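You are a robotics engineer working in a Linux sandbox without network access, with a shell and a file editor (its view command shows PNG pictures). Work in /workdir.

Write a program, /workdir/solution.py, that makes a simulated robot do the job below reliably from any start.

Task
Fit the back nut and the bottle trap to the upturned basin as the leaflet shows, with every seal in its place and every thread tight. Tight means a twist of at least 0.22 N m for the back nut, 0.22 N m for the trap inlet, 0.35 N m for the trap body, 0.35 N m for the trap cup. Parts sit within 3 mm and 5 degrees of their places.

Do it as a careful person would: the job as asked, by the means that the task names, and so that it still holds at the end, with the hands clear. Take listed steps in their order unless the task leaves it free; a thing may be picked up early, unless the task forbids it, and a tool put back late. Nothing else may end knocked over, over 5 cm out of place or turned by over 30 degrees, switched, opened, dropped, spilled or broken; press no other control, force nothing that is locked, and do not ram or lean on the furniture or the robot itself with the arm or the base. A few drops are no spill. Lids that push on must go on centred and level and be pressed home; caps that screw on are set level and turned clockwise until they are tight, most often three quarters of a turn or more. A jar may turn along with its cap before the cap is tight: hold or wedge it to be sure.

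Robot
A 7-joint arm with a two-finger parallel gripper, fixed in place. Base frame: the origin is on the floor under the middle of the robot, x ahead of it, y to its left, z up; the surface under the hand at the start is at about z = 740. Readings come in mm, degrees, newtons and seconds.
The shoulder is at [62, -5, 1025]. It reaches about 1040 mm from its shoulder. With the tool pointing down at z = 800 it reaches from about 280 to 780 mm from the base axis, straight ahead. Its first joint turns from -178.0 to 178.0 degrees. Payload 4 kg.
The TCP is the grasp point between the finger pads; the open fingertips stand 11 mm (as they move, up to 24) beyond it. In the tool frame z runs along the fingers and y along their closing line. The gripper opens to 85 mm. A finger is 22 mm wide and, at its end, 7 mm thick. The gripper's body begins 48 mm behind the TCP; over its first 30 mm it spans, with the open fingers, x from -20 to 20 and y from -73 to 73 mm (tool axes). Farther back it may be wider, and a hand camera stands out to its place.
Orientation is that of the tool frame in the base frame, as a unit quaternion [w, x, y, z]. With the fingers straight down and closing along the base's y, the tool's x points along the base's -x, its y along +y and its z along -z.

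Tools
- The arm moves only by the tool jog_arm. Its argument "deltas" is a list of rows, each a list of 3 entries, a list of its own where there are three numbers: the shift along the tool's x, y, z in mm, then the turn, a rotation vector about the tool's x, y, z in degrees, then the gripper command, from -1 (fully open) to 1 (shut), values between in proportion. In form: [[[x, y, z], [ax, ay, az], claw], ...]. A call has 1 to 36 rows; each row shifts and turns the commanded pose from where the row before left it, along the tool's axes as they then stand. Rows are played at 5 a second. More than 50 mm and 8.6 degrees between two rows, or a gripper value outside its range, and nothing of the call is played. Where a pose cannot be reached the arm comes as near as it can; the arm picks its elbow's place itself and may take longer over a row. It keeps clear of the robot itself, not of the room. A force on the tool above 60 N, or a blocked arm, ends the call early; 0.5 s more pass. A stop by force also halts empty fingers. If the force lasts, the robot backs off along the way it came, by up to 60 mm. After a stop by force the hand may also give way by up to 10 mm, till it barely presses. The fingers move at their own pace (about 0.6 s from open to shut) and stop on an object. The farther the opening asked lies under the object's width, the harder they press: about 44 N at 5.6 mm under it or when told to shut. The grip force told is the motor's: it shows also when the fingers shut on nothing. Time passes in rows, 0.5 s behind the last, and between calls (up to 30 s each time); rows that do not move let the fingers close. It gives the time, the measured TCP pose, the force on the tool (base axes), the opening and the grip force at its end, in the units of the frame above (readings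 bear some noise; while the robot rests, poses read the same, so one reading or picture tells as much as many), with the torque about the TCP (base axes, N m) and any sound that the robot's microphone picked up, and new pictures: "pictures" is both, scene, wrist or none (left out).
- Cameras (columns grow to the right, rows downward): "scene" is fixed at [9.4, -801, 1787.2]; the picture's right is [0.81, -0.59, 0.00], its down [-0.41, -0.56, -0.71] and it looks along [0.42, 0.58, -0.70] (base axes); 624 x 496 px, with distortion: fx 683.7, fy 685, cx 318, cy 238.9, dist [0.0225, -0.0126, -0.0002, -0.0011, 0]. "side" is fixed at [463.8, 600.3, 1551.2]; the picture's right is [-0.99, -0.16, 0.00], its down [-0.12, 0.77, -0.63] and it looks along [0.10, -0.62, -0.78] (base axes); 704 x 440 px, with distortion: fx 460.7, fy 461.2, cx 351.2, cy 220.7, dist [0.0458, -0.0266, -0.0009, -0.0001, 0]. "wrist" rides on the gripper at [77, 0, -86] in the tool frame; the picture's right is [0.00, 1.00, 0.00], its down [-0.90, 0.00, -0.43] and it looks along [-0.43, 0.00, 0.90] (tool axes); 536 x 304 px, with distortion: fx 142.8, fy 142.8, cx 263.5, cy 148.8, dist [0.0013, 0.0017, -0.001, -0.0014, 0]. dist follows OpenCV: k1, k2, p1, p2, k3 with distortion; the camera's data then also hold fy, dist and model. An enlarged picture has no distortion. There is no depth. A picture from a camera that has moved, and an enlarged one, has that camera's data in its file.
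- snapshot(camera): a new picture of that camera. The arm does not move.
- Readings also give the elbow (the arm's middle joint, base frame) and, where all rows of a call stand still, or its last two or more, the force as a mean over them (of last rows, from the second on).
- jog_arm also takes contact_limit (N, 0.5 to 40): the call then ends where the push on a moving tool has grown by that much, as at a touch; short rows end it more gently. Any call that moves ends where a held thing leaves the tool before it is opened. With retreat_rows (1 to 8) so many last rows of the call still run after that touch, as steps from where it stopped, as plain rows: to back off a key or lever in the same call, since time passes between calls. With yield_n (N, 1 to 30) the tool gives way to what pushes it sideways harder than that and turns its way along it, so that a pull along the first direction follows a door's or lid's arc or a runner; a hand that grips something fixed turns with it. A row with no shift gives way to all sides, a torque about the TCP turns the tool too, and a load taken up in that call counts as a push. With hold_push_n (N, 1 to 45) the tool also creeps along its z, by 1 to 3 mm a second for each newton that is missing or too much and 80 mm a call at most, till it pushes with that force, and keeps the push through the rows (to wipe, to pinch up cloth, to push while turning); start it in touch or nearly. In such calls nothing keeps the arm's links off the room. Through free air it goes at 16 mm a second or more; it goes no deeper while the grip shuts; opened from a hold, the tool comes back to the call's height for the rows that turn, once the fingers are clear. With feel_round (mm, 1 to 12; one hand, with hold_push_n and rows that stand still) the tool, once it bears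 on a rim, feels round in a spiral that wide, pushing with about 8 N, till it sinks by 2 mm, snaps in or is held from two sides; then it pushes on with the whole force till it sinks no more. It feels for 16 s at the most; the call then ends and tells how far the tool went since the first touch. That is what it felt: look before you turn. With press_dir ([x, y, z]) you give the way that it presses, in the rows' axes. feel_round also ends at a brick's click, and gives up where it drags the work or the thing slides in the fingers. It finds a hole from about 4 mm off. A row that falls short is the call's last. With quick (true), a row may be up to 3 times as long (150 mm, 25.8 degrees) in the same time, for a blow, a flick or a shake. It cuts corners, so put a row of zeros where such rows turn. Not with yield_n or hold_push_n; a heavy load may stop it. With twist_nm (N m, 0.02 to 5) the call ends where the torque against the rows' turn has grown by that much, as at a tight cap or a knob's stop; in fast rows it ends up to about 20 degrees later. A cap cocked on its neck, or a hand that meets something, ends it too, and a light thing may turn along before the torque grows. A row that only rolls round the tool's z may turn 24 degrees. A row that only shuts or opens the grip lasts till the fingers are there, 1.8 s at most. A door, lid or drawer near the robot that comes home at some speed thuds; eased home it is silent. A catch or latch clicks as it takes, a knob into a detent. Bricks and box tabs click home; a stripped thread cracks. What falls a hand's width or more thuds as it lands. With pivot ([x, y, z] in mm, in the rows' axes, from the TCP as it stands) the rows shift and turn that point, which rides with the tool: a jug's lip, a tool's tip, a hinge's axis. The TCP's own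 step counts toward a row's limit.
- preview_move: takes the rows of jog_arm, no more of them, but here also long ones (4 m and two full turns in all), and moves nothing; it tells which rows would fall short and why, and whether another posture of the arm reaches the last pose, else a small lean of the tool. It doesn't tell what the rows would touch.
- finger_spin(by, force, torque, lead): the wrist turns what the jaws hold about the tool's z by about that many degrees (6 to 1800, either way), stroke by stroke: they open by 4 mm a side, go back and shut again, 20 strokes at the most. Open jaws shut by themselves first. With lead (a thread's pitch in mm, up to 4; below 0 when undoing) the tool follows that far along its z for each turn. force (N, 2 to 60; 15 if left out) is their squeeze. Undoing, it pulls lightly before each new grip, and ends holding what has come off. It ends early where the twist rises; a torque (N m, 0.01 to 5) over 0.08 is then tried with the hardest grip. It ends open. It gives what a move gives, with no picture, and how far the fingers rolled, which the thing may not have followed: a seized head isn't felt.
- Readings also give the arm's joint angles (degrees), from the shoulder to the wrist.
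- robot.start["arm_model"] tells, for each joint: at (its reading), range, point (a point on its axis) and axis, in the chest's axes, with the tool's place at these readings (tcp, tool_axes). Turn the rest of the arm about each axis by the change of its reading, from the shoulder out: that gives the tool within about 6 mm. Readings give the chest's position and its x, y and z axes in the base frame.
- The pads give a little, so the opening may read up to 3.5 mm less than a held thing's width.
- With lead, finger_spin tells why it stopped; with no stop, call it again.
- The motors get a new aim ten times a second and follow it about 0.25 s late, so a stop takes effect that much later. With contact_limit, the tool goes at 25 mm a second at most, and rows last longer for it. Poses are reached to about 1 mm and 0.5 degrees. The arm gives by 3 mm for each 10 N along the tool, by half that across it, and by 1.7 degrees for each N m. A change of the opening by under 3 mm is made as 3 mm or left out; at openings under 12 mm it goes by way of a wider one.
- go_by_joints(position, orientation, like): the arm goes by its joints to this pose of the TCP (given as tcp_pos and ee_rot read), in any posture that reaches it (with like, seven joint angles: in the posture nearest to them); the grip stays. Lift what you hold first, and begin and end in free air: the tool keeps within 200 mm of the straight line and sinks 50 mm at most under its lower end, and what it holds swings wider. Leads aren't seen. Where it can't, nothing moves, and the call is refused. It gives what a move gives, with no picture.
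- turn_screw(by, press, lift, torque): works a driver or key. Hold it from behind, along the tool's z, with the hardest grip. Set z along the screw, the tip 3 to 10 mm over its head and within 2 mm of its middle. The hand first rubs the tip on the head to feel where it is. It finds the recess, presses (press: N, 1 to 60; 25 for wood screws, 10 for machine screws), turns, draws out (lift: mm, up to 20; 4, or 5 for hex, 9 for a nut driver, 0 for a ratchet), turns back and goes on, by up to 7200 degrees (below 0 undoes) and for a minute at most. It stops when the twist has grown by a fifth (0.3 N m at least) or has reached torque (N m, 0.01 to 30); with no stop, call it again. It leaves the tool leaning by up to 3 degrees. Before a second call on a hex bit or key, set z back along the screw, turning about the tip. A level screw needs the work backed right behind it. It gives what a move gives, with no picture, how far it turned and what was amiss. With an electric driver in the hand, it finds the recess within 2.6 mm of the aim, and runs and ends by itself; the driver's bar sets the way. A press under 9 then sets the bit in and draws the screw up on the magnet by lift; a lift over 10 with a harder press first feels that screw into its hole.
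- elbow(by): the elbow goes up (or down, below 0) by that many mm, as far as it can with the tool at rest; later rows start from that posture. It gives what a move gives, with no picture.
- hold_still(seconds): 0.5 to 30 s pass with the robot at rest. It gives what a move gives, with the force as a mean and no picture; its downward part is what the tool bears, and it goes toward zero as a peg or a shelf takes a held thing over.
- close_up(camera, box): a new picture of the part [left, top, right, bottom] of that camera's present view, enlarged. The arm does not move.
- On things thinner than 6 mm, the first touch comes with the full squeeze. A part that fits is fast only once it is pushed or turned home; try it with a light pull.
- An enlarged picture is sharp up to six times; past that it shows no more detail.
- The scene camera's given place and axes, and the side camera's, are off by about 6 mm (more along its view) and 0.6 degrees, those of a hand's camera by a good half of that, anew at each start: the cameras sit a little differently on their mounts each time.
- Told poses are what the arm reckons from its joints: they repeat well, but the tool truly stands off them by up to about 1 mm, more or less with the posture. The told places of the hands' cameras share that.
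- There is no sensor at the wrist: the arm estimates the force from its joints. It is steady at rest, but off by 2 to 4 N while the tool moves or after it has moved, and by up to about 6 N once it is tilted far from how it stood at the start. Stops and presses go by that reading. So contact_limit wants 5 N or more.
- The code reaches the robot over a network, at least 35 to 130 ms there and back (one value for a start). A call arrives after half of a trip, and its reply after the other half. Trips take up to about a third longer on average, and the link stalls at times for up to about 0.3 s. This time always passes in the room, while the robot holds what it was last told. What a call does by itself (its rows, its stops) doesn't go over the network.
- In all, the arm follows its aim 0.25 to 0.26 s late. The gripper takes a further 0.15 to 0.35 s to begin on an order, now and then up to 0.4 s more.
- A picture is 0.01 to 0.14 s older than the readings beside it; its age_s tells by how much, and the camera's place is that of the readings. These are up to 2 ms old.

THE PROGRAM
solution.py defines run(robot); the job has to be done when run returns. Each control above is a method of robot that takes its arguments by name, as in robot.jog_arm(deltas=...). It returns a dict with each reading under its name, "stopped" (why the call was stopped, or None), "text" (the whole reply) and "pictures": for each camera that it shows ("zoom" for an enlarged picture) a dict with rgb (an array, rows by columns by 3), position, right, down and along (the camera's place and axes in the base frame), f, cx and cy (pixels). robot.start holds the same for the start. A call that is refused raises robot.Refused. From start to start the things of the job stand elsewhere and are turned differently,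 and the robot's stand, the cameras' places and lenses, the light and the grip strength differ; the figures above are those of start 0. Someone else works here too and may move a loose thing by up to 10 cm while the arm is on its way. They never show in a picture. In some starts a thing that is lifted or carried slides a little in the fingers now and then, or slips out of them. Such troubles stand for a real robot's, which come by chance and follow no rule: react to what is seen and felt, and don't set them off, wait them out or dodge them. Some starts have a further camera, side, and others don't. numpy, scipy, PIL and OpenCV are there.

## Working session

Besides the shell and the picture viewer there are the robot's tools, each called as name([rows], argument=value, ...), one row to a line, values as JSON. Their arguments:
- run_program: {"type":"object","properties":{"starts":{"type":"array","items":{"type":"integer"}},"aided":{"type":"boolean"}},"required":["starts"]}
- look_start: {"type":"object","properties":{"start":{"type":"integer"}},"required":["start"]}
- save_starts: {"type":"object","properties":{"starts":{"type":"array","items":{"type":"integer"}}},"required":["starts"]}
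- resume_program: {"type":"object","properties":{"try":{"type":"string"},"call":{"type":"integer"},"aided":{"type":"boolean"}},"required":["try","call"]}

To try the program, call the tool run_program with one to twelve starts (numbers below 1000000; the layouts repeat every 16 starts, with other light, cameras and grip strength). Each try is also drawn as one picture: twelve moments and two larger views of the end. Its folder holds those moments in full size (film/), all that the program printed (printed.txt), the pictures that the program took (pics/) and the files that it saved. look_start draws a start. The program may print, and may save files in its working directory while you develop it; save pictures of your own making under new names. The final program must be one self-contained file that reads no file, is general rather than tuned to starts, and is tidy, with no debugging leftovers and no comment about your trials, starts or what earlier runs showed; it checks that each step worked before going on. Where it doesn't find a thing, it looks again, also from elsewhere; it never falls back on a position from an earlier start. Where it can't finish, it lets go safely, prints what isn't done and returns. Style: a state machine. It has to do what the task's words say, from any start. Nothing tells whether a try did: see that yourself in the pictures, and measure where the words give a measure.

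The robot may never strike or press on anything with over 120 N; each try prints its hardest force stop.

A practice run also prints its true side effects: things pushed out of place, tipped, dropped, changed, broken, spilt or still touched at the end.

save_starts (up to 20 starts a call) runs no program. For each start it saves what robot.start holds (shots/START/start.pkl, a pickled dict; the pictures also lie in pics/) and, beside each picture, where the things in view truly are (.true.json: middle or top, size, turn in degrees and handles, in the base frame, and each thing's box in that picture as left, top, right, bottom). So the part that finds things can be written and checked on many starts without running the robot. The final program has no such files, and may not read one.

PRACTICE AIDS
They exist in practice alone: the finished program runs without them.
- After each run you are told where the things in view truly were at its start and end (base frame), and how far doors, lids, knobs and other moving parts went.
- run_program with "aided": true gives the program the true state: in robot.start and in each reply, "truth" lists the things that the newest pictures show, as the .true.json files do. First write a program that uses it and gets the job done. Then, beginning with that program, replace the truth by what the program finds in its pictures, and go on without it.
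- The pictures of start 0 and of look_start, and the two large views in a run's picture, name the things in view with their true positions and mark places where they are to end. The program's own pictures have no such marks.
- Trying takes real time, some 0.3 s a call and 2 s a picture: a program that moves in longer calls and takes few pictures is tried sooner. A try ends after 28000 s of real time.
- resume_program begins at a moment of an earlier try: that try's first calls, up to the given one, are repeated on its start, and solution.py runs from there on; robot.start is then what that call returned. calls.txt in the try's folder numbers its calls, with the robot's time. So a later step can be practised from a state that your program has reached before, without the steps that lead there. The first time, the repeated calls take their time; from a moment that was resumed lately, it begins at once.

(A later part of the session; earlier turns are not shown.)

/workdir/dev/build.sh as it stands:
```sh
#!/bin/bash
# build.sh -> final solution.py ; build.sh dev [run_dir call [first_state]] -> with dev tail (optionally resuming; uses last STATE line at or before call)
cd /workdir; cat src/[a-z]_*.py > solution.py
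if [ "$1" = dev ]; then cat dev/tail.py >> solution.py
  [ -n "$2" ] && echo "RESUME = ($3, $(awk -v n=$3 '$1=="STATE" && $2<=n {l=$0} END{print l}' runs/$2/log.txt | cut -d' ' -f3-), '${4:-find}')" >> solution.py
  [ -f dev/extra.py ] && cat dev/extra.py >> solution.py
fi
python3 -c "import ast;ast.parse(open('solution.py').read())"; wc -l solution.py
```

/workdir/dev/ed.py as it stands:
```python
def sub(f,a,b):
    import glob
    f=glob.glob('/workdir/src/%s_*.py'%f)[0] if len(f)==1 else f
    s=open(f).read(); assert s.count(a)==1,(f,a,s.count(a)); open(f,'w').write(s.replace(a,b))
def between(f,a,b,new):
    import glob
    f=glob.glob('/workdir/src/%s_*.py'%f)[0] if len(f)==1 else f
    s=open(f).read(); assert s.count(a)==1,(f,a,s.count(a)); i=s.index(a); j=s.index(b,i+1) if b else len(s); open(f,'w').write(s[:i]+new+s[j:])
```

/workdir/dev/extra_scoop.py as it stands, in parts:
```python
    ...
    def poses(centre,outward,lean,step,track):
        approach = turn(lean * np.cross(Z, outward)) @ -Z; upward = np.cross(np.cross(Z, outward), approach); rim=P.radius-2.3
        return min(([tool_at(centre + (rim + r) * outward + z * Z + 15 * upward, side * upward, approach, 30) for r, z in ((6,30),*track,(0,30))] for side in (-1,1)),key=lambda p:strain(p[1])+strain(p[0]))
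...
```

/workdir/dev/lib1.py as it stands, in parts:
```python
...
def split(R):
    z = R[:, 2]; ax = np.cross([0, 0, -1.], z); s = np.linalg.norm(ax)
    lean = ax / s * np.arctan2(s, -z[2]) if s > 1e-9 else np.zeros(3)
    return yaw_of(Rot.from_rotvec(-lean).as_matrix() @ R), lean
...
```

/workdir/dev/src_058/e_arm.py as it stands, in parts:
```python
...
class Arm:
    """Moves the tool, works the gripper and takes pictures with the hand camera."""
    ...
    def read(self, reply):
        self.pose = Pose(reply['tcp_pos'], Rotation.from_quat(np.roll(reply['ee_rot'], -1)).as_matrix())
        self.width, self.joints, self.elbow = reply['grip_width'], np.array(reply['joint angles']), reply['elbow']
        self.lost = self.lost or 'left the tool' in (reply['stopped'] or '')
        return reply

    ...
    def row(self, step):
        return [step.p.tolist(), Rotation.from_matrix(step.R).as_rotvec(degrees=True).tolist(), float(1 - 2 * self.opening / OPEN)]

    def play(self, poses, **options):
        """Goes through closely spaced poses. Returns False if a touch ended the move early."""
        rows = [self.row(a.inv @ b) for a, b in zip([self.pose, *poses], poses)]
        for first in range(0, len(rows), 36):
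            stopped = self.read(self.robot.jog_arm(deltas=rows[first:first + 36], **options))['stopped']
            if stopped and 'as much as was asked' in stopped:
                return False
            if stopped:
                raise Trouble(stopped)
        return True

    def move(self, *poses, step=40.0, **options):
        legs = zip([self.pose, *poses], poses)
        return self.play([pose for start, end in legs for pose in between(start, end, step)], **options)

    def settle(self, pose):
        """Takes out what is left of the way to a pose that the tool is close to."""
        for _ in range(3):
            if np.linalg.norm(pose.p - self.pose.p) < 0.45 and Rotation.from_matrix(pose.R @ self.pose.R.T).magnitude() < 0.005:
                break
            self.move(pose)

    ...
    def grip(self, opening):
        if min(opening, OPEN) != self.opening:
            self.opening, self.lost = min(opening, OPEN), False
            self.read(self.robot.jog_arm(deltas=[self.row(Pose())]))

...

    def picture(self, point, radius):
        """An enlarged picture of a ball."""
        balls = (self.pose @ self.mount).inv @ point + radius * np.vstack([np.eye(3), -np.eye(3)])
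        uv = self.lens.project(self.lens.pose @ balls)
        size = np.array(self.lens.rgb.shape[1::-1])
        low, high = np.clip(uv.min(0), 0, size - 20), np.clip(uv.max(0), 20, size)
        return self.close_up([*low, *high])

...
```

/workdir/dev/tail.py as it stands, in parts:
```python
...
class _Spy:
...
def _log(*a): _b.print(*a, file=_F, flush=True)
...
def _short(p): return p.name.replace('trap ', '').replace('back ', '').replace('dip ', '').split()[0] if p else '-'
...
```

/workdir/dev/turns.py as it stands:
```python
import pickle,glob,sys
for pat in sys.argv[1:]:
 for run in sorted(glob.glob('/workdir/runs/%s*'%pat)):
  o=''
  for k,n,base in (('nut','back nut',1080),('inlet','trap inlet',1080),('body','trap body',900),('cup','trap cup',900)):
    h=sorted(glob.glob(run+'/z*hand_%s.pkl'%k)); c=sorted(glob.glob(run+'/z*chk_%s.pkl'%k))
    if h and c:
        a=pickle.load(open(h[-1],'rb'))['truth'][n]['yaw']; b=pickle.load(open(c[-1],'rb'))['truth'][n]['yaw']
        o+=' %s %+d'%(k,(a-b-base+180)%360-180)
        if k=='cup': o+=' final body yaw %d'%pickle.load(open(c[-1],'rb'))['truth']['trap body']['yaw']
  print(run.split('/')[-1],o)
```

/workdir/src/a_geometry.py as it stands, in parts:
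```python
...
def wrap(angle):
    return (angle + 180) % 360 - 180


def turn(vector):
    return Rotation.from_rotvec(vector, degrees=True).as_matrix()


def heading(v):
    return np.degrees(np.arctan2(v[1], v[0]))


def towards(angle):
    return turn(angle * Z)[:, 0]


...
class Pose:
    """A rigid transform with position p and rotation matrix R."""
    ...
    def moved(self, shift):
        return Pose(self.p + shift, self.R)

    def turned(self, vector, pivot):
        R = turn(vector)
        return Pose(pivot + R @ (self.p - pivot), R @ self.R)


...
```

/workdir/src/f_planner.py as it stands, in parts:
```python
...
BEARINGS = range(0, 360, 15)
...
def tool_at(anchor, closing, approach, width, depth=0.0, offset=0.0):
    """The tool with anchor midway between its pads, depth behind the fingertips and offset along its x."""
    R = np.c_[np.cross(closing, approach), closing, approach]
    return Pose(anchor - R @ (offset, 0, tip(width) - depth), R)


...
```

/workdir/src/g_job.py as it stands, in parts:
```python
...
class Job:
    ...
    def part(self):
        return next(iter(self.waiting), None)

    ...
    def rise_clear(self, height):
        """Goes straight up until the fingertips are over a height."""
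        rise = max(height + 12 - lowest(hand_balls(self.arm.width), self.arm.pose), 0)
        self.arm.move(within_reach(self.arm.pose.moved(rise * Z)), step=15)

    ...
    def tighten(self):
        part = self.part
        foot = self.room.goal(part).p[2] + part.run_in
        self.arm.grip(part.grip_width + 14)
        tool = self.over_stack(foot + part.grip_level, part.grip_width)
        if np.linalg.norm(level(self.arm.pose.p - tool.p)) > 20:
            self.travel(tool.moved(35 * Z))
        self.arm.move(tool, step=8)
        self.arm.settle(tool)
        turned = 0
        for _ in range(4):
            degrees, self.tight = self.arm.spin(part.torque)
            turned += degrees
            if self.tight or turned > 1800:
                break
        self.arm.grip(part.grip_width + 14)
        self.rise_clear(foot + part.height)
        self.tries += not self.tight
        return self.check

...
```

View /workdir/pics/leaf.png

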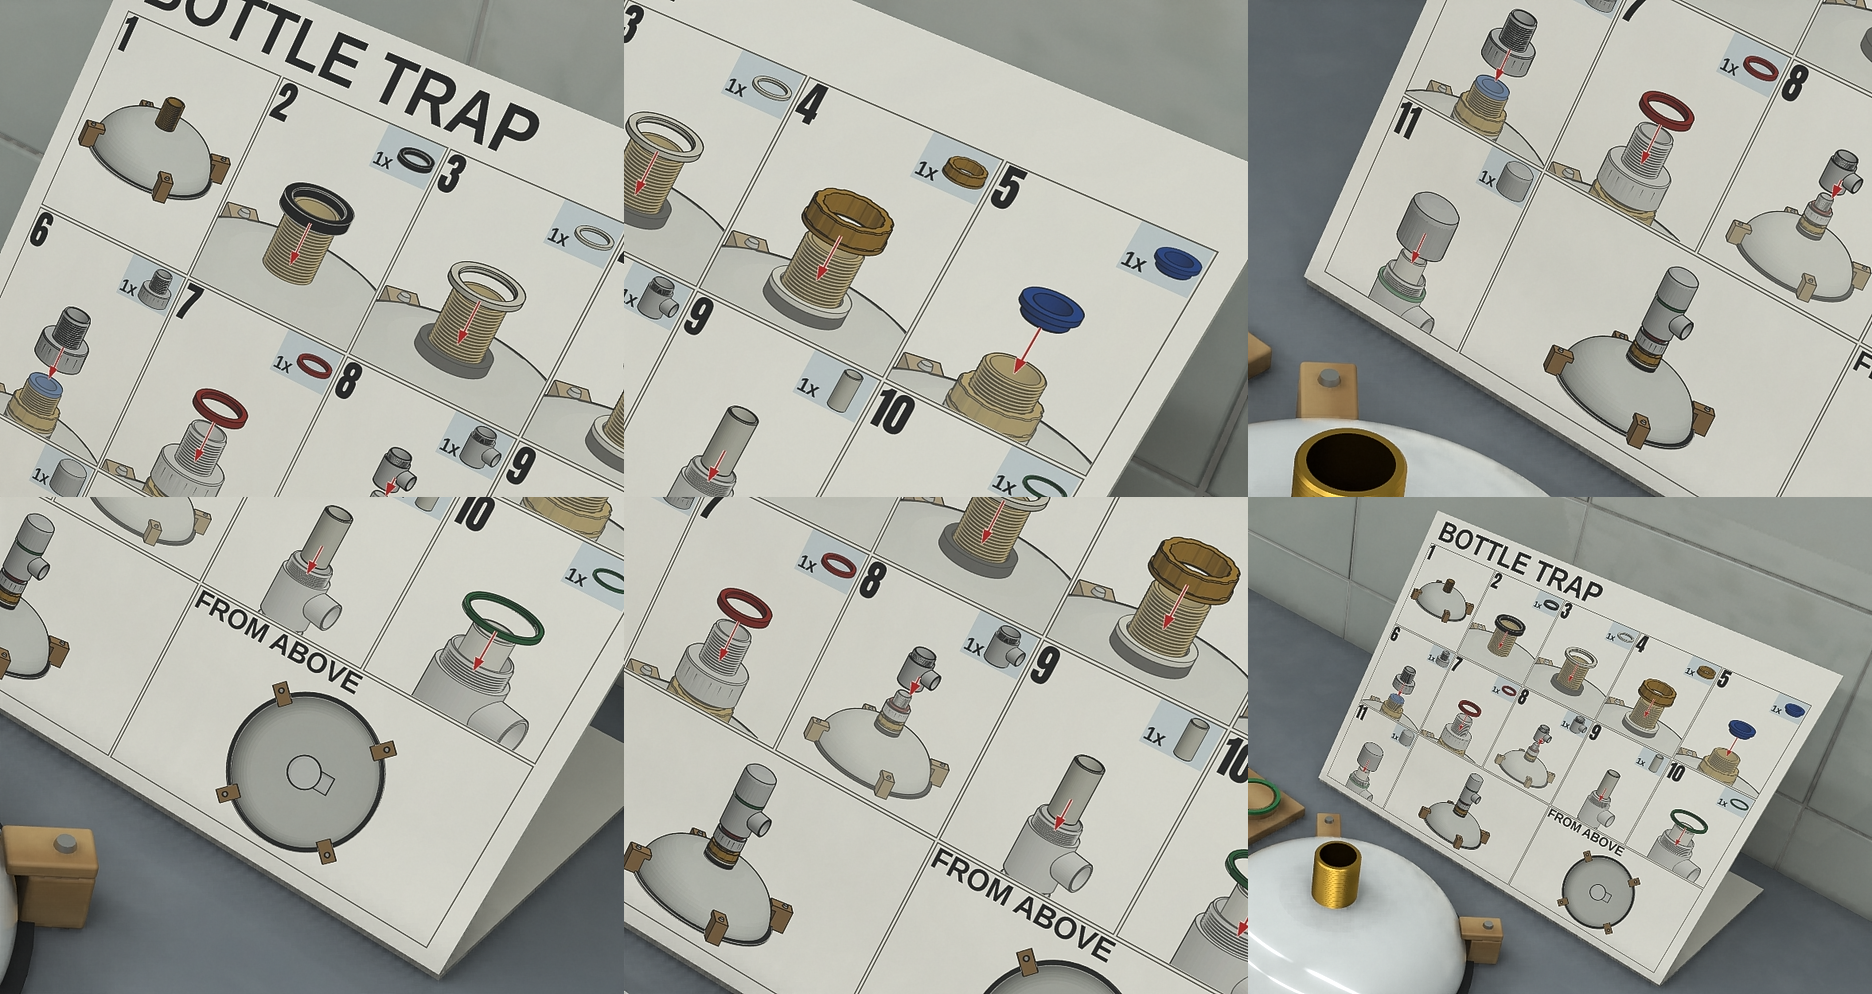

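```bash
cd /workdir && python3 dev/turns.py 041 043 052; grep -h -A6 "TIGHTEN body" runs/043_*/log.txt | grep -o "fingers rolled.*" | cut -c1-60 | tr '\n' ' '
```

```text
041_start10  nut -2 inlet +5 body +8 cup +11 final body yaw -93
041_start12  nut +22 inlet +1 body +10 cup +19 final body yaw -106
041_start2  nut +0 inlet -1 body +12 cup +9 final body yaw -85
041_start3  nut +0 inlet -1 body +13 cup +5 final body yaw -96
041_start4  nut -4 inlet +1 body +11 cup +9 final body yaw -99
041_start9  nut +12 inlet +0 body +9 cup +12 final body yaw -82
043_start11  nut -1 inlet +2 body +12 cup +10 final body yaw -89
043_start14  nut +3 inlet +6 body +13 cup +8 final body yaw -90
043_start15  nut +0 inlet +3 body +12 cup +10 final body yaw -89
043_start5  nut +3 inlet +4 body +11 cup +12 final body yaw -93
043_start6  nut +1 inlet +4 body +13 cup +15 final body yaw -93
043_start8  nut +1 inlet +3 body +13 cup +8 final body yaw -91
052_start32  nut -2 inlet +0 body +9
052_start33  nut -1 inlet +1 body +10
052_start39  nut -1 inlet -31
052_start45 
fingers rolled: 840.0'] fingers rolled: 70.0', 'stopped: the twist at the wrist rose fingers rolled: 850.0'] fingers rolled: 71.0', 'stopped: the twist at the wrist rose fingers rolled: 830.0'] fingers rolled: 94.0', 'stopped: the twist at the wrist rose fingers rolled: 896.0', 'stopped: the twist at the wrist ros fingers rolled: 891.0', 'stopped: the twist at the wrist ros fingers rolled: 830.0'] fingers rolled: 98.0', 'stopped: the twist at the wrist rose 
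```

```bash
cd /workdir && tail -3 runs/058_start107/calls.txt; cat > dev/extra.py <<'EOF'
def run(robot):
    _S[:] = [_Spy(robot)]; r=_S[0]
    r.start = dict(robot.start, pictures=r.snapshot(camera='wrist')['pictures'])
    A=Arm(r); A.opening=85
    def T(tag):
        x=r.snapshot(camera='scene'); m=r.hold_still(seconds=.5); _log(tag,'tool yaw %.1f'%heading(A.pose.R[:,0]),'M',np.round(m['moment'],2).tolist(),'g',m['grip_force'],[(n[-5:],r.truth[n]['yaw']) for n in ('back nut','trap inlet','trap body','trap cup') if n in r.truth])
    r.snapshot(camera='scene'); c=np.array(r.truth['trap cup']['centre'],float); c[2]=947
    tool=min((tool_at(c,towards(y),-Z,58) for y in BEARINGS),key=strain)
    A.move(tool.moved(120*Z)); A.move(tool.moved(40*Z)); A.settle(tool.moved(40*Z)); A.grip(72); A.move(tool,step=8); A.settle(tool); T('open'); A.grip(0); T('shut')
    for k in range(24):
        A.play([A.pose@Pose(R=turn(3*Z))]); T(k)
    A.grip(72); T('open')
EOF
dev/build.sh dev
```

```text
608 1562.9 s jog_arm
609 1563.0 s close_up
610 1574.2 s jog_arm
1817 solution.py
```

resume_program(try="058_start107", call=610, aided=true)

```text
start 107: the program ran to its end; ended at 1644 s after 92 calls; force stops 0; side effects: none; picture: runs/063_start107/film.png
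truly, at the start (base frame, mm): thick black washer middle [550.0, 118.0, 764.0], turned -95.0 degrees; white washer middle [648.0, 210.0, 762.0], turned -95.0 degrees; blue seal middle [412.0, 13.0, 745.0], turned -29.0 degrees; red seal middle [559.0, 218.0, 762.0], turned -95.0 degrees; dip tube middle [581.0, -334.0, 770.0], turned -115.0 degrees; green seal middle [729.0, 103.0, 762.0], turned -95.0 degrees; back nut middle [427.0, 178.0, 747.0], turned -154.0 degrees; trap inlet middle [490.0, -332.0, 763.0], turned -39.0 degrees; trap body middle [752.0, -415.0, 767.0], turned 168.0 degrees; trap cup middle [440.0, -65.0, 764.0], turned 2.0 degrees
truly, at the end (base frame, mm): thick black washer middle [619.0, -150.0, 814.0], turned -93.0 degrees; white washer middle [618.0, -151.0, 820.0], turned -95.0 degrees; blue seal middle [618.0, -150.0, 853.0], turned -92.0 degrees; red seal middle [618.0, -150.0, 865.0], turned -102.0 degrees; dip tube middle [618.0, -150.0, 927.0], turned -102.0 degrees; green seal middle [618.0, -149.0, 925.0], turned -100.0 degrees; back nut middle [618.0, -150.0, 829.0], turned 179.0 degrees; trap inlet middle [618.0, -150.0, 866.0], turned -46.0 degrees; trap body middle [616.0, -161.0, 903.0], turned -99.0 degrees; trap cup middle [618.0, -150.0, 951.0], turned 159.0 degrees; leaflet middle [906.0, -137.0, 873.0], turned -93.0 degrees; seal board middle [647.0, 164.0, 751.0], turned -94.0 degrees
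```

```bash
cd /workdir && dev/lg $(ls runs | tail -1)
```

```text
open tool yaw -15.3 M [0.27, -0.26, -0.26] g 0.0 [('k nut', 179.0), ('inlet', -42.0), (' body', -84.0), ('p cup', 178.0)]
shut tool yaw -15.3 M [-0.25, -0.51, -0.11] g 36.4 [('k nut', 179.0), ('inlet', -42.0), (' body', -84.0), ('p cup', 178.0)]
0 tool yaw -17.6 M [0.4, -0.55, 0.11] g 36.6 [('k nut', 179.0), ('inlet', -42.0), (' body', -86.0), ('p cup', 176.0)]
1 tool yaw -20.4 M [0.5, -0.55, 0.1] g 35.9 [('k nut', 179.0), ('inlet', -42.0), (' body', -87.0), ('p cup', 175.0)]
2 tool yaw -23.7 M [0.23, -0.26, -0.04] g 35.9 [('k nut', 179.0), ('inlet', -42.0), (' body', -87.0), ('p cup', 175.0)]
3 tool yaw -26.6 M [0.15, -0.47, 0.29] g 34.9 [('k nut', 179.0), ('inlet', -42.0), (' body', -87.0), ('p cup', 175.0)]
4 tool yaw -29.0 M [-0.34, -0.01, 0.52] g 34.7 [('k nut', 179.0), ('inlet', -42.0), (' body', -89.0), ('p cup', 172.0)]
5 tool yaw -31.8 M [-0.27, 0.21, -0.02] g 34.3 [('k nut', 179.0), ('inlet', -43.0), (' body', -91.0), ('p cup', 170.0)]
6 tool yaw -34.4 M [0.2, 0.18, -0.08] g 34.6 [('k nut', 179.0), ('inlet', -43.0), (' body', -92.0), ('p cup', 168.0)]
7 tool yaw -37.8 M [0.29, -0.45, 0.34] g 34.8 [('k nut', 179.0), ('inlet', -43.0), (' body', -93.0), ('p cup', 166.0)]
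8 tool yaw -40.7 M [0.3, -0.45, 0.56] g 36.0 [('k nut', 179.0), ('inlet', -44.0), (' body', -94.0), ('p cup', 165.0)]
9 tool yaw -43.9 M [0.35, -0.55, 0.03] g 36.3 [('k nut', 179.0), ('inlet', -44.0), (' body', -95.0), ('p cup', 165.0)]
10 tool yaw -47.0 M [-0.11, 0.3, 0.21] g 36.7 [('k nut', 179.0), ('inlet', -44.0), (' body', -95.0), ('p cup', 164.0)]
11 tool yaw -50.1 M [0.34, -0.3, 0.03] g 36.7 [('k nut', 179.0), ('inlet', -44.0), (' body', -95.0), ('p cup', 164.0)]
12 tool yaw -53.2 M [0.6, -0.38, 0.24] g 36.0 [('k nut', 179.0), ('inlet', -45.0), (' body', -96.0), ('p cup', 163.0)]
13 tool yaw -56.5 M [0.48, -0.48, 0.02] g 36.2 [('k nut', 179.0), ('inlet', -45.0), (' body', -96.0), ('p cup', 163.0)]
14 tool yaw -59.6 M [-0.16, 0.22, 0.22] g 34.6 [('k nut', 179.0), ('inlet', -45.0), (' body', -96.0), ('p cup', 163.0)]
15 tool yaw -61.8 M [0.39, -0.7, 0.26] g 34.5 [('k nut', 179.0), ('inlet', -45.0), (' body', -96.0), ('p cup', 163.0)]
16 tool yaw -64.8 M [0.12, 0.21, 0.2] g 35.2 [('k nut', 179.0), ('inlet', -45.0), (' body', -97.0), ('p cup', 162.0)]
17 tool yaw -67.7 M [0.35, -0.82, 0.27] g 35.8 [('k nut', 179.0), ('inlet', -46.0), (' body', -98.0), ('p cup', 161.0)]
18 tool yaw -70.8 M [0.3, -0.54, 0.41] g 36.3 [('k nut', 179.0), ('inlet', -46.0), (' body', -98.0), ('p cup', 160.0)]
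19 tool yaw -74.5 M [0.07, 0.26, 0.34] g 36.6 [('k nut', 179.0), ('inlet', -46.0), (' body', -98.0), ('p cup', 160.0)]
20 tool yaw -77.3 M [0.2, 0.24, 0.25] g 36.6 [('k nut', 179.0), ('inlet', -46.0), (' body', -99.0), ('p cup', 160.0)]
21 tool yaw -80.3 M [0.44, -0.18, 0.17] g 36.2 [('k nut', 179.0), ('inlet', -46.0), (' body', -99.0), ('p cup', 159.0)]
22 tool yaw -83.7 M [0.19, -0.1, -0.02] g 35.2 [('k nut', 179.0), ('inlet', -46.0), (' body', -99.0), ('p cup', 159.0)]
23 tool yaw -86.8 M [0.33, -0.59, 0.04] g 34.6 [('k nut', 179.0), ('inlet', -46.0), (' body', -99.0), ('p cup', 159.0)]
open tool yaw -87.1 M [0.3, -0.11, -0.15] g 0.0 [('k nut', 179.0), ('inlet', -46.0), (' body', -99.0), ('p cup', 159.0)]
```

```bash
cd /workdir && cat > dev/extra.py <<'EOF'
def run(robot):
    _S[:] = [_Spy(robot)]; r=_S[0]
    r.start = dict(robot.start, pictures=r.snapshot(camera='wrist')['pictures'])
    A=Arm(r); A.opening=85
    def Y(): r.snapshot(camera='scene'); return [r.truth[n]['yaw'] for n in ('trap inlet','trap body','trap cup')]
    def twist(t,step,n):
        y=heading(A.pose.R[:,0]); x=A.read(robot.jog_arm(deltas=[A.row(Pose(R=turn(step*Z)))]*n,twist_nm=t))
        _log('twist',t,'step',step,'turned %.1f'%wrap(y-heading(A.pose.R[:,0])),'Mz',x['moment'][2],Y(),(x['stopped'] or '')[:90],[l for l in x['text'].split('\n') if 'heard' in l])
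    r.snapshot(camera='scene'); c=np.array(r.truth['trap cup']['centre'],float); c[2]=947
    tool=min((tool_at(c,towards(y),-Z,58) for y in BEARINGS),key=strain)
    A.move(tool.moved(120*Z)); A.move(tool.moved(40*Z)); A.settle(tool.moved(40*Z)); A.grip(72); A.move(tool,step=8); A.settle(tool)
    for t in (.05,.1,.2,.3): twist(t,1,12); A.move(tool); A.settle(tool)
    for t in (.15,.25,.35,.45,.55,.7,.85,1.0,1.3,1.7):
        A.grip(0); twist(t,1,20); A.grip(72); A.move(tool); A.settle(tool)
    A.grip(0); twist(3,6,6); A.grip(72)
EOF
dev/build.sh dev
```

```text
1820 solution.py
```

resume_program(try="058_start107", call=610, aided=true)

```text
start 107: the program ran to its end; ended at 1700 s after 104 calls; force stops 0; side effects: none; picture: runs/064_start107/film.png
truly, at the start (base frame, mm): thick black washer middle [550.0, 118.0, 764.0], turned -95.0 degrees; white washer middle [648.0, 210.0, 762.0], turned -95.0 degrees; blue seal middle [412.0, 13.0, 745.0], turned -29.0 degrees; red seal middle [559.0, 218.0, 762.0], turned -95.0 degrees; dip tube middle [581.0, -334.0, 770.0], turned -115.0 degrees; green seal middle [729.0, 103.0, 762.0], turned -95.0 degrees; back nut middle [427.0, 178.0, 747.0], turned -154.0 degrees; trap inlet middle [490.0, -332.0, 763.0], turned -39.0 degrees; trap body middle [752.0, -415.0, 767.0], turned 168.0 degrees; trap cup middle [440.0, -65.0, 764.0], turned 2.0 degrees
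truly, at the end (base frame, mm): thick black washer middle [619.0, -150.0, 814.0], turned -93.0 degrees; white washer middle [618.0, -151.0, 820.0], turned -95.0 degrees; green seal middle [618.0, -149.0, 925.0], turned -100.0 degrees; back nut middle [618.0, -150.0, 829.0], turned 179.0 degrees; trap inlet middle [618.0, -150.0, 866.0], turned -47.0 degrees; trap body middle [616.0, -161.0, 903.0], turned -99.0 degrees; trap cup middle [618.0, -150.0, 951.0], turned 159.0 degrees; leaflet middle [906.0, -137.0, 873.0], turned -93.0 degrees; seal board middle [647.0, 164.0, 751.0], turned -94.0 degrees
```

```bash
cd /workdir && dev/lg $(ls runs | tail -1)
```

```text
twist 0.05 step 1 turned 6.2 Mz -0.03 [-42.0, -84.0, 178.0] stopped in row 8: the torque grew by the amount asked; the commanded pose is now the measu []
twist 0.1 step 1 turned 11.9 Mz -0.06 [-42.0, -84.0, 178.0]  []
twist 0.2 step 1 turned 11.6 Mz 0.02 [-42.0, -84.0, 178.0]  []
twist 0.3 step 1 turned 12.3 Mz -0.09 [-42.0, -84.0, 178.0]  []
twist 0.15 step 1 turned 0.2 Mz -0.36 [-42.0, -84.0, 178.0] stopped in row 2: the torque grew by the amount asked; the commanded pose is now the measu []
twist 0.25 step 1 turned 0.5 Mz -0.32 [-42.0, -84.0, 178.0] stopped in row 3: the torque grew by the amount asked; the commanded pose is now the measu []
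twist 0.35 step 1 turned 0.7 Mz -0.31 [-42.0, -85.0, 177.0] stopped in row 3: the torque grew by the amount asked; the commanded pose is now the measu []
twist 0.45 step 1 turned 1.2 Mz 0.08 [-42.0, -86.0, 176.0] stopped in row 3: the torque grew by the amount asked; the commanded pose is now the measu []
twist 0.55 step 1 turned 1.5 Mz 0.17 [-42.0, -87.0, 175.0] stopped in row 3: the torque grew by the amount asked; the commanded pose is now the measu []
twist 0.7 step 1 turned 18.4 Mz 0.54 [-43.0, -92.0, 169.0]  []
twist 0.85 step 1 turned 0.6 Mz -0.14 [-43.0, -92.0, 168.0] stopped in row 3: the torque grew by the amount asked; the commanded pose is now the measu []
twist 1.0 step 1 turned 19.6 Mz 0.31 [-44.0, -94.0, 166.0]  []
twist 1.3 step 1 turned 19.5 Mz 0.32 [-45.0, -96.0, 164.0]  []
twist 1.7 step 1 turned 19.5 Mz 0.43 [-46.0, -98.0, 160.0]  []
twist 3 step 6 turned 34.4 Mz 0.69 [-46.0, -99.0, 160.0]  []
```

```bash
cd /workdir && cat > dev/extra.py <<'EOF'
def run(robot):
    _S[:] = [_Spy(robot)]; r=_S[0]
    r.start = dict(robot.start, pictures=r.snapshot(camera='wrist')['pictures'])
    A=Arm(r); A.opening=A.width; N='back nut'
    def Y(): A.picture(A.pose@(20*Z),50); t=r.truth[N]; return t['yaw'],t['foot_top_z']
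    _log('start',Y())
    def spin(by,force,torque):
        x=A.read(robot.finger_spin(by=by,force=force,lead=2.3,**({'torque':torque} if torque else {}))); A.opening=A.width
        _log('spin',force,torque,x.get('fingers rolled'),Y(),(x['stopped'] or '')[:70],[l for l in x['text'].split('\n') if 'heard' in l]); return x
    spin(900,20,.5); spin(120,20,.5)
    for k in range(8): spin(8,8,None)
    for t in (.1,.15,.22,.3,.4,.5,.5,.7,1.0): spin(90,20,t)
    A.grip(70); tool=A.pose
    for k in range(3):
        A.grip(0)
        for j in range(3):
            x=A.read(r.jog_arm(deltas=[A.row(Pose(R=turn(2*Z)))]*5)); _log('heave',x['grip_force'],x['moment'][2],Y())
        A.grip(70); A.move(tool); A.settle(tool)
    for t in (.3,.5,.7,.9,1.1,1.4):
        A.grip(0); r.hold_still(seconds=1); y=heading(A.pose.R[:,0]); x=A.read(robot.jog_arm(deltas=[A.row(Pose(R=turn(-.4*Z)))]*14,twist_nm=t))
        _log('undo',t,'turned %.1f'%wrap(y-heading(A.pose.R[:,0])),'Mz',x['moment'][2],Y(),(x['stopped'] or '')[:30]); A.grip(70)
EOF
dev/build.sh dev
```

```text
1826 solution.py
```

resume_program(try="058_start105", call=224, aided=true)

```text
start 105: the program ran to its end; ended at 901 s after 107 calls; force stops 0; side effects: none; picture: runs/065_start105/film.png
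truly, at the start (base frame, mm): thick black washer middle [496.0, 117.0, 764.0], turned -83.0 degrees; white washer middle [573.0, 227.0, 762.0], turned -83.0 degrees; blue seal middle [566.0, 75.0, 752.0], turned 24.0 degrees; red seal middle [484.0, 216.0, 762.0], turned -83.0 degrees; dip tube middle [699.0, -351.0, 770.0], turned -171.0 degrees; green seal middle [674.0, 139.0, 762.0], turned -83.0 degrees; back nut middle [714.0, 221.0, 757.0], turned 29.0 degrees; trap inlet middle [650.0, -280.0, 763.0], turned -140.0 degrees; trap body middle [496.0, -181.0, 767.0], turned 11.0 degrees; trap cup middle [641.0, -467.0, 764.0], turned -142.0 degrees
truly, at the end (base frame, mm): thick black washer middle [718.0, -99.0, 814.0], turned -113.0 degrees; white washer middle [718.0, -100.0, 820.0], turned -112.0 degrees; blue seal middle [566.0, 75.0, 752.0], turned 24.0 degrees; red seal middle [484.0, 216.0, 762.0], turned -83.0 degrees; dip tube middle [699.0, -351.0, 770.0], turned -171.0 degrees; green seal middle [674.0, 139.0, 762.0], turned -83.0 degrees; back nut middle [718.0, -100.0, 829.0], turned 15.0 degrees; trap inlet middle [650.0, -280.0, 763.0], turned -140.0 degrees; trap body middle [496.0, -181.0, 767.0], turned 11.0 degrees; trap cup middle [641.0, -467.0, 764.0], turned -142.0 degrees; leaflet middle [969.0, -119.0, 873.0], turned -94.0 degrees; seal board middle [579.0, 177.0, 751.0], turned -83.0 degrees
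```

```bash
cd /workdir && dev/lg $(ls runs | tail -1)
```

```text
start (12.0, [829.0, 844.0])
spin 20 0.5 870.0 (-139.0, [823.0, 838.0])  []
spin 20 0.5 120.0 (101.0, [823.0, 838.0])  []
spin 8 None 8.0 (93.0, [822.0, 837.0])  []
spin 8 None 8.0 (84.0, [822.0, 837.0])  []
spin 8 None 8.0 (76.0, [822.0, 837.0])  []
spin 8 None 8.0 (68.0, [822.0, 837.0])  []
spin 8 None 8.0 (60.0, [822.0, 837.0])  []
spin 8 None 8.0 (52.0, [822.0, 837.0])  []
spin 8 None 8.0 (44.0, [822.0, 837.0])  []
spin 8 None 8.0 (36.0, [822.0, 837.0])  []
spin 20 0.1 11.0 (16.0, [822.0, 837.0]) the twist at the wrist rose to the torque asked for []
spin 20 0.15 0.0 (15.0, [822.0, 837.0]) the twist at the wrist rose to the torque asked for []
spin 20 0.22 0.0 (15.0, [822.0, 837.0]) the twist at the wrist rose to the torque asked for []
spin 20 0.3 51.0 (15.0, [822.0, 837.0]) the twist at the wrist rose to the torque asked for []
spin 20 0.4 58.0 (14.0, [822.0, 837.0]) the twist at the wrist rose to the torque asked for []
spin 20 0.5 0.0 (14.0, [822.0, 837.0]) the twist at the wrist rose to the torque asked for []
spin 20 0.5 40.0 (14.0, [822.0, 837.0]) the twist at the wrist rose to the torque asked for []
spin 20 0.7 90.0 (13.0, [822.0, 837.0])  []
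spin 20 1.0 90.0 (13.0, [822.0, 837.0])  []
heave 24.6 0.78 (12.0, [822.0, 837.0])
heave 24.8 0.47 (12.0, [822.0, 837.0])
heave 24.5 0.18 (12.0, [822.0, 837.0])
heave 24.8 0.56 (12.0, [822.0, 837.0])
heave 25.3 0.54 (12.0, [822.0, 837.0])
heave 24.6 0.29 (12.0, [822.0, 837.0])
heave 25.0 0.73 (12.0, [822.0, 837.0])
heave 25.0 0.59 (11.0, [822.0, 837.0])
heave 24.8 0.42 (11.0, [822.0, 837.0])
undo 0.3 turned -0.5 Mz 0.06 (12.0, [822.0, 837.0]) stopped in row 5: the torque g
undo 0.5 turned -0.0 Mz 0.14 (12.0, [822.0, 837.0]) stopped in row 3: the torque g
undo 0.7 turned -1.7 Mz 0.05 (13.0, [822.0, 837.0]) stopped in row 8: the torque g
undo 0.9 turned -4.6 Mz -0.58 (14.0, [822.0, 837.0]) 
undo 1.1 turned -4.9 Mz -0.49 (15.0, [822.0, 837.0]) 
undo 1.4 turned -4.9 Mz -0.16 (15.0, [822.0, 837.0]) 
```

```bash
cd /workdir; for d in runs/04[13]_* runs/052_* runs/057_*; do echo -n "${d#runs/}:$(grep -h 'CARRY \(nut\|inlet\|body\|cup\)' $d/log.txt | grep -o 'g[0-9]*$' | tr '\n' ',') "; done; echo
cat > /tmp/e.py <<'EOF'
exec(open('/workdir/dev/ed.py').read())
sub('e',"if stopped and 'as much as was asked' in stopped:","if stopped and 'asked' in stopped:")
sub('e','"""Goes through closely spaced poses. Returns False if a touch ended the move early."""','"""Goes through closely spaced poses. Returns False if a limit on force or twist ended the move early."""')
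sub('e','''    def picture(self, point, radius):''','''    def heave(self):
        """Turns clockwise with the hardest grip until the pads slip, which evens out an early stop of spin."""
        self.grip(0)
        self.play([self.pose.turned(-angle * Z, self.pose.p) for angle in range(4, 41, 4)], twist_nm=1.4)

    def picture(self, point, radius):''')
sub('g','''        self.arm.grip(part.grip_width + 14)
        self.rise_clear(foot + part.height)
''','''        if self.tight:
            self.arm.grip(part.grip_width + 14)
            self.arm.move(Pose(self.arm.pose.p, turn(20 * Z) @ tool.R))
            self.arm.heave()
        self.arm.grip(part.grip_width + 14)
        self.rise_clear(foot + part.height)
''')
EOF
python3 /tmp/e.py; cat > dev/extra.py <<'EOF'
_hv=Arm.heave
def _h(A):
    S=_S[0]; p=_S[1].part
    def Y():
        S.snapshot(camera='scene'); A.picture(A.pose@(30*Z),70); return [int(S.truth[n]['yaw']) for n in ('back nut','trap inlet','trap body','trap cup')]
    a=Y(); y=heading(A.pose.R[:,0]); _hv(A); g=S.gf; _log('HEAVE',_short(p),'g%.0f'%g,'turned %.0f'%wrap(y-heading(A.pose.R[:,0])),a,wrap(np.subtract(Y(),a)))
Arm.heave=_h
EOF
dev/build.sh dev
```

```text
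041_start10: 041_start12: 041_start2: 041_start3: 041_start4: 041_start9: 043_start11:g28,g29,g30,g30, 043_start14:g44,g44,g44,g44, 043_start15:g44,g43,g44,g44, 043_start5:g35,g36,g35,g35, 043_start6:g41,g40,g41,g41, 043_start8:g36,g36,g36,g35, 052_start32:g27,g28,g27, 052_start33:g44,g43,g43, 052_start39:g25,g25, 052_start45: 057_start34:g22,g22, 057_start36:g35, 057_start42:g27, 057_start44:g42,g42, 
1821 solution.py
```

run_program(starts=[108,109,110,111,112,113,114,115], aided=true)

```text
start 108: the program ran to its end; ended at 1714 s after 650 calls; force stops 0; side effects: none; picture: runs/066_start108/film.png
truly, at the start (base frame, mm): thick black washer middle [492.0, 199.0, 764.0], turned -108.0 degrees; white washer middle [608.0, 268.0, 762.0], turned -108.0 degrees; blue seal middle [404.0, -18.0, 745.0], turned -128.0 degrees; red seal middle [522.0, 295.0, 762.0], turned -108.0 degrees; dip tube middle [653.0, -561.0, 770.0], turned -115.0 degrees; green seal middle [664.0, 145.0, 762.0], turned -108.0 degrees; back nut middle [627.0, 82.0, 747.0], turned 71.0 degrees; trap inlet middle [460.0, -247.0, 763.0], turned 158.0 degrees; trap body middle [710.0, -377.0, 767.0], turned -148.0 degrees; trap cup middle [609.0, -390.0, 764.0], turned 168.0 degrees
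truly, at the end (base frame, mm): thick black washer middle [618.0, -100.0, 814.0], turned -134.0 degrees; white washer middle [618.0, -99.0, 820.0], turned -138.0 degrees; blue seal middle [617.0, -100.0, 853.0], turned -119.0 degrees; red seal middle [618.0, -100.0, 865.0], turned -113.0 degrees; dip tube middle [618.0, -99.0, 927.0], turned -107.0 degrees; green seal middle [618.0, -100.0, 925.0], turned -106.0 degrees; back nut middle [618.0, -100.0, 829.0], turned 2.0 degrees; trap inlet middle [618.0, -100.0, 866.0], turned -176.0 degrees; trap body middle [618.0, -111.0, 903.0], turned -93.0 degrees; trap cup middle [618.0, -100.0, 951.0], turned -24.0 degrees; seal board middle [593.0, 209.0, 751.0], turned -108.0 degrees
The trap is fitted.
calls 650 clock 1714 cpu 418

start 109: the program ran to its end; ended at 1442 s after 559 calls; force stops 0; side effects: none; picture: runs/066_start109/film.png
truly, at the start (base frame, mm): thick black washer middle [484.0, 77.0, 764.0], turned -86.0 degrees; white washer middle [566.0, 184.0, 762.0], turned -86.0 degrees; blue seal middle [490.0, 284.0, 745.0], turned 96.0 degrees; red seal middle [477.0, 177.0, 762.0], turned -86.0 degrees; dip tube middle [627.0, -290.0, 770.0], turned -141.0 degrees; green seal middle [664.0, 91.0, 762.0], turned -86.0 degrees; back nut middle [721.0, 324.0, 747.0], turned 135.0 degrees; trap inlet middle [491.0, -83.0, 763.0], turned -65.0 degrees; trap body middle [660.0, -375.0, 767.0], turned -179.0 degrees; trap cup middle [461.0, -174.0, 764.0], turned -178.0 degrees; seal board middle [570.0, 134.0, 751.0], turned -86.0 degrees
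truly, at the end (base frame, mm): thick black washer middle [668.0, -100.0, 814.0], turned -116.0 degrees; white washer middle [669.0, -99.0, 820.0], turned -131.0 degrees; blue seal middle [668.0, -99.0, 853.0], turned 98.0 degrees; red seal middle [667.0, -99.0, 865.0], turned -129.0 degrees; dip tube middle [668.0, -101.0, 927.0], turned -150.0 degrees; green seal middle [668.0, -100.0, 925.0], turned -100.0 degrees; back nut middle [668.0, -100.0, 829.0], turned 135.0 degrees; trap inlet middle [668.0, -100.0, 866.0], turned -68.0 degrees; trap body middle [667.0, -111.0, 903.0], turned -96.0 degrees; trap cup middle [668.0, -100.0, 951.0], turned -16.0 degrees; seal board middle [567.0, 134.0, 751.0], turned -87.0 degrees
The trap is fitted.
calls 559 clock 1442 cpu 367

start 110: the program ran to its end; ended at 1854 s after 765 calls; force stops 0; side effects: none; picture: runs/066_start110/film.png
truly, at the start (base frame, mm): thick black washer middle [557.0, 134.0, 764.0], turned -82.0 degrees; white washer middle [633.0, 245.0, 762.0], turned -82.0 degrees; blue seal middle [350.0, 174.0, 745.0], turned -127.0 degrees; red seal middle [544.0, 233.0, 762.0], turned -82.0 degrees; dip tube middle [362.0, -179.0, 770.0], turned 69.0 degrees; green seal middle [736.0, 159.0, 762.0], turned -82.0 degrees; back nut middle [744.0, 332.0, 747.0], turned -22.0 degrees; trap inlet middle [470.0, -407.0, 763.0], turned 1.0 degrees; trap body middle [670.0, -461.0, 767.0], turned 174.0 degrees; trap cup middle [679.0, -341.0, 764.0], turned -164.0 degrees; seal board middle [640.0, 196.0, 751.0], turned -82.0 degrees
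truly, at the end (base frame, mm): thick black washer middle [618.0, -100.0, 814.0], turned -82.0 degrees; white washer middle [618.0, -99.0, 820.0], turned -83.0 degrees; blue seal middle [618.0, -100.0, 853.0], turned -114.0 degrees; red seal middle [617.0, -99.0, 865.0], turned -79.0 degrees; dip tube middle [618.0, -100.0, 927.0], turned 62.0 degrees; green seal middle [613.0, -103.0, 934.0], turned -86.0 degrees; back nut middle [618.0, -100.0, 829.0], turned -68.0 degrees; trap inlet middle [618.0, -100.0, 866.0], turned -5.0 degrees; trap body middle [619.0, -111.0, 903.0], turned -86.0 degrees; trap cup middle [679.0, -341.0, 764.0], turned -164.0 degrees
Not done: green seal, trap cup
calls 765 clock 1854 cpu 628

start 111: the program ran to its end; ended at 1662 s after 628 calls; force stops 0; side effects: none; picture: runs/066_start111/film.png
truly, at the start (base frame, mm): thick black washer middle [614.0, 200.0, 764.0], turned -88.0 degrees; white washer middle [701.0, 303.0, 762.0], turned -88.0 degrees; blue seal middle [529.0, 130.0, 745.0], turned -118.0 degrees; red seal middle [611.0, 300.0, 762.0], turned -88.0 degrees; dip tube middle [750.0, -193.0, 770.0], turned 76.0 degrees; green seal middle [794.0, 206.0, 762.0], turned -88.0 degrees; back nut middle [666.0, 411.0, 747.0], turned -74.0 degrees; trap inlet middle [658.0, -192.0, 763.0], turned 81.0 degrees; trap body middle [524.0, -140.0, 767.0], turned -18.0 degrees; trap cup middle [630.0, -313.0, 764.0], turned -94.0 degrees
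truly, at the end (base frame, mm): thick black washer middle [718.0, 0.0, 814.0], turned -88.0 degrees; white washer middle [719.0, 1.0, 820.0], turned -88.0 degrees; blue seal middle [718.0, 0.0, 853.0], turned -135.0 degrees; red seal middle [718.0, 0.0, 865.0], turned -83.0 degrees; dip tube middle [718.0, 0.0, 927.0], turned 69.0 degrees; green seal middle [719.0, 0.0, 925.0], turned -118.0 degrees; back nut middle [718.0, 0.0, 829.0], turned -88.0 degrees; trap inlet middle [718.0, 0.0, 866.0], turned 81.0 degrees; trap body middle [717.0, -11.0, 903.0], turned -93.0 degrees; trap cup middle [718.0, 0.0, 951.0], turned 115.0 degrees
The trap is fitted.
calls 628 clock 1662 cpu 509

start 112: the program ran to its end; ended at 1665 s after 626 calls; force stops 0; side effects: none; picture: runs/066_start112/film.png
truly, at the start (base frame, mm): thick black washer middle [571.0, 219.0, 764.0], turned -92.0 degrees; white washer middle [664.0, 316.0, 762.0], turned -92.0 degrees; blue seal middle [475.0, 61.0, 745.0], turned 49.0 degrees; red seal middle [574.0, 319.0, 762.0], turned -92.0 degrees; dip tube middle [512.0, -140.0, 770.0], turned 90.0 degrees; green seal middle [751.0, 213.0, 762.0], turned -92.0 degrees; back nut middle [623.0, 139.0, 747.0], turned 149.0 degrees; trap inlet middle [668.0, -427.0, 763.0], turned -65.0 degrees; trap body middle [571.0, -342.0, 767.0], turned 109.0 degrees; trap cup middle [496.0, -227.0, 764.0], turned -95.0 degrees
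truly, at the end (base frame, mm): thick black washer middle [719.0, -50.0, 814.0], turned -91.0 degrees; white washer middle [719.0, -50.0, 820.0], turned -92.0 degrees; blue seal middle [717.0, -50.0, 853.0], turned 51.0 degrees; red seal middle [717.0, -50.0, 865.0], turned -98.0 degrees; dip tube middle [718.0, -50.0, 927.0], turned 98.0 degrees; green seal middle [718.0, -50.0, 925.0], turned 174.0 degrees; back nut middle [718.0, -50.0, 829.0], turned 136.0 degrees; trap inlet middle [718.0, -50.0, 866.0], turned -67.0 degrees; trap body middle [718.0, -61.0, 903.0], turned -91.0 degrees; trap cup middle [718.0, -50.0, 951.0], turned 72.0 degrees
The trap is fitted.
calls 626 clock 1665 cpu 458

start 113: the program ran to its end; ended at 1686 s after 662 calls; force stops 0; side effects: none; picture: runs/066_start113/film.png
truly, at the start (base frame, mm): thick black washer middle [532.0, 165.0, 764.0], turned -84.0 degrees; white washer middle [612.0, 274.0, 762.0], turned -84.0 degrees; blue seal middle [720.0, 38.0, 745.0], turned 150.0 degrees; red seal middle [522.0, 265.0, 762.0], turned -84.0 degrees; dip tube middle [453.0, -228.0, 770.0], turned 159.0 degrees; green seal middle [711.0, 184.0, 762.0], turned -84.0 degrees; back nut middle [416.0, 210.0, 747.0], turned -3.0 degrees; trap inlet middle [701.0, -365.0, 763.0], turned -91.0 degrees; trap body middle [510.0, -432.0, 767.0], turned -160.0 degrees; trap cup middle [738.0, -524.0, 764.0], turned -106.0 degrees
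truly, at the end (base frame, mm): thick black washer middle [618.0, -100.0, 814.0], turned -85.0 degrees; white washer middle [618.0, -101.0, 820.0], turned -84.0 degrees; blue seal middle [618.0, -100.0, 853.0], turned 119.0 degrees; red seal middle [619.0, -100.0, 865.0], turned -79.0 degrees; dip tube middle [619.0, -100.0, 927.0], turned 180.0 degrees; green seal middle [619.0, -100.0, 925.0], turned -161.0 degrees; back nut middle [618.0, -100.0, 829.0], turned -90.0 degrees; trap inlet middle [618.0, -100.0, 866.0], turned -97.0 degrees; trap body middle [617.0, -111.0, 903.0], turned -96.0 degrees; trap cup middle [618.0, -100.0, 951.0], turned -2.0 degrees
The trap is fitted.
calls 662 clock 1686 cpu 427

start 114: the program ran to its end; ended at 1956 s after 715 calls; force stops 0; side effects: none; picture: runs/066_start114/film.png
truly, at the start (base frame, mm): thick black washer middle [429.0, 154.0, 764.0], turned -97.0 degrees; white washer middle [531.0, 243.0, 762.0], turned -97.0 degrees; blue seal middle [702.0, 109.0, 745.0], turned -62.0 degrees; red seal middle [441.0, 254.0, 762.0], turned -97.0 degrees; dip tube middle [575.0, -218.0, 770.0], turned 67.0 degrees; green seal middle [608.0, 133.0, 762.0], turned -97.0 degrees; back nut middle [680.0, 203.0, 754.0], turned 10.0 degrees; trap inlet middle [711.0, -253.0, 763.0], turned 134.0 degrees; trap body middle [581.0, -336.0, 767.0], turned -171.0 degrees; trap cup middle [494.0, -214.0, 764.0], turned -104.0 degrees; seal board middle [525.0, 193.0, 751.0], turned -97.0 degrees
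truly, at the end (base frame, mm): thick black washer middle [619.0, -50.0, 814.0], turned -112.0 degrees; white washer middle [619.0, -50.0, 820.0], turned -113.0 degrees; blue seal middle [618.0, -50.0, 853.0], turned -63.0 degrees; red seal middle [618.0, -50.0, 865.0], turned -114.0 degrees; dip tube middle [618.0, -50.0, 927.0], turned 75.0 degrees; green seal middle [618.0, -50.0, 925.0], turned -118.0 degrees; back nut middle [618.0, -50.0, 829.0], turned 12.0 degrees; trap inlet middle [618.0, -50.0, 866.0], turned 131.0 degrees; trap body middle [617.0, -61.0, 903.0], turned -93.0 degrees; trap cup middle [618.0, -50.0, 951.0], turned 77.0 degrees
The trap is fitted.
calls 715 clock 1956 cpu 756

start 115: the program ran to its end; ended at 1603 s after 571 calls; force stops 0; side effects: none; picture: runs/066_start115/film.png
truly, at the start (base frame, mm): thick black washer middle [518.0, 160.0, 764.0], turned -71.0 degrees; white washer middle [570.0, 284.0, 762.0], turned -71.0 degrees; blue seal middle [765.0, 62.0, 745.0], turned -83.0 degrees; red seal middle [485.0, 255.0, 762.0], turned -71.0 degrees; dip tube middle [698.0, -261.0, 770.0], turned -155.0 degrees; green seal middle [688.0, 220.0, 762.0], turned -71.0 degrees; back nut middle [645.0, 334.0, 759.0], turned -150.0 degrees; trap inlet middle [365.0, -53.0, 763.0], turned 72.0 degrees; trap body middle [468.0, -341.0, 767.0], turned 173.0 degrees; trap cup middle [409.0, -225.0, 764.0], turned 34.0 degrees
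truly, at the end (base frame, mm): thick black washer middle [618.0, -50.0, 814.0], turned -88.0 degrees; white washer middle [618.0, -49.0, 820.0], turned -89.0 degrees; blue seal middle [617.0, -49.0, 853.0], turned -90.0 degrees; red seal middle [619.0, -50.0, 865.0], turned -117.0 degrees; dip tube middle [618.0, -50.0, 927.0], turned -159.0 degrees; green seal middle [618.0, -49.0, 925.0], turned -71.0 degrees; back nut middle [618.0, -50.0, 829.0], turned -150.0 degrees; trap inlet middle [618.0, -50.0, 866.0], turned 67.0 degrees; trap body middle [617.0, -61.0, 903.0], turned -93.0 degrees; trap cup middle [618.0, -50.0, 951.0], turned -159.0 degrees
The trap is fitted.
calls 571 clock 1603 cpu 504
```

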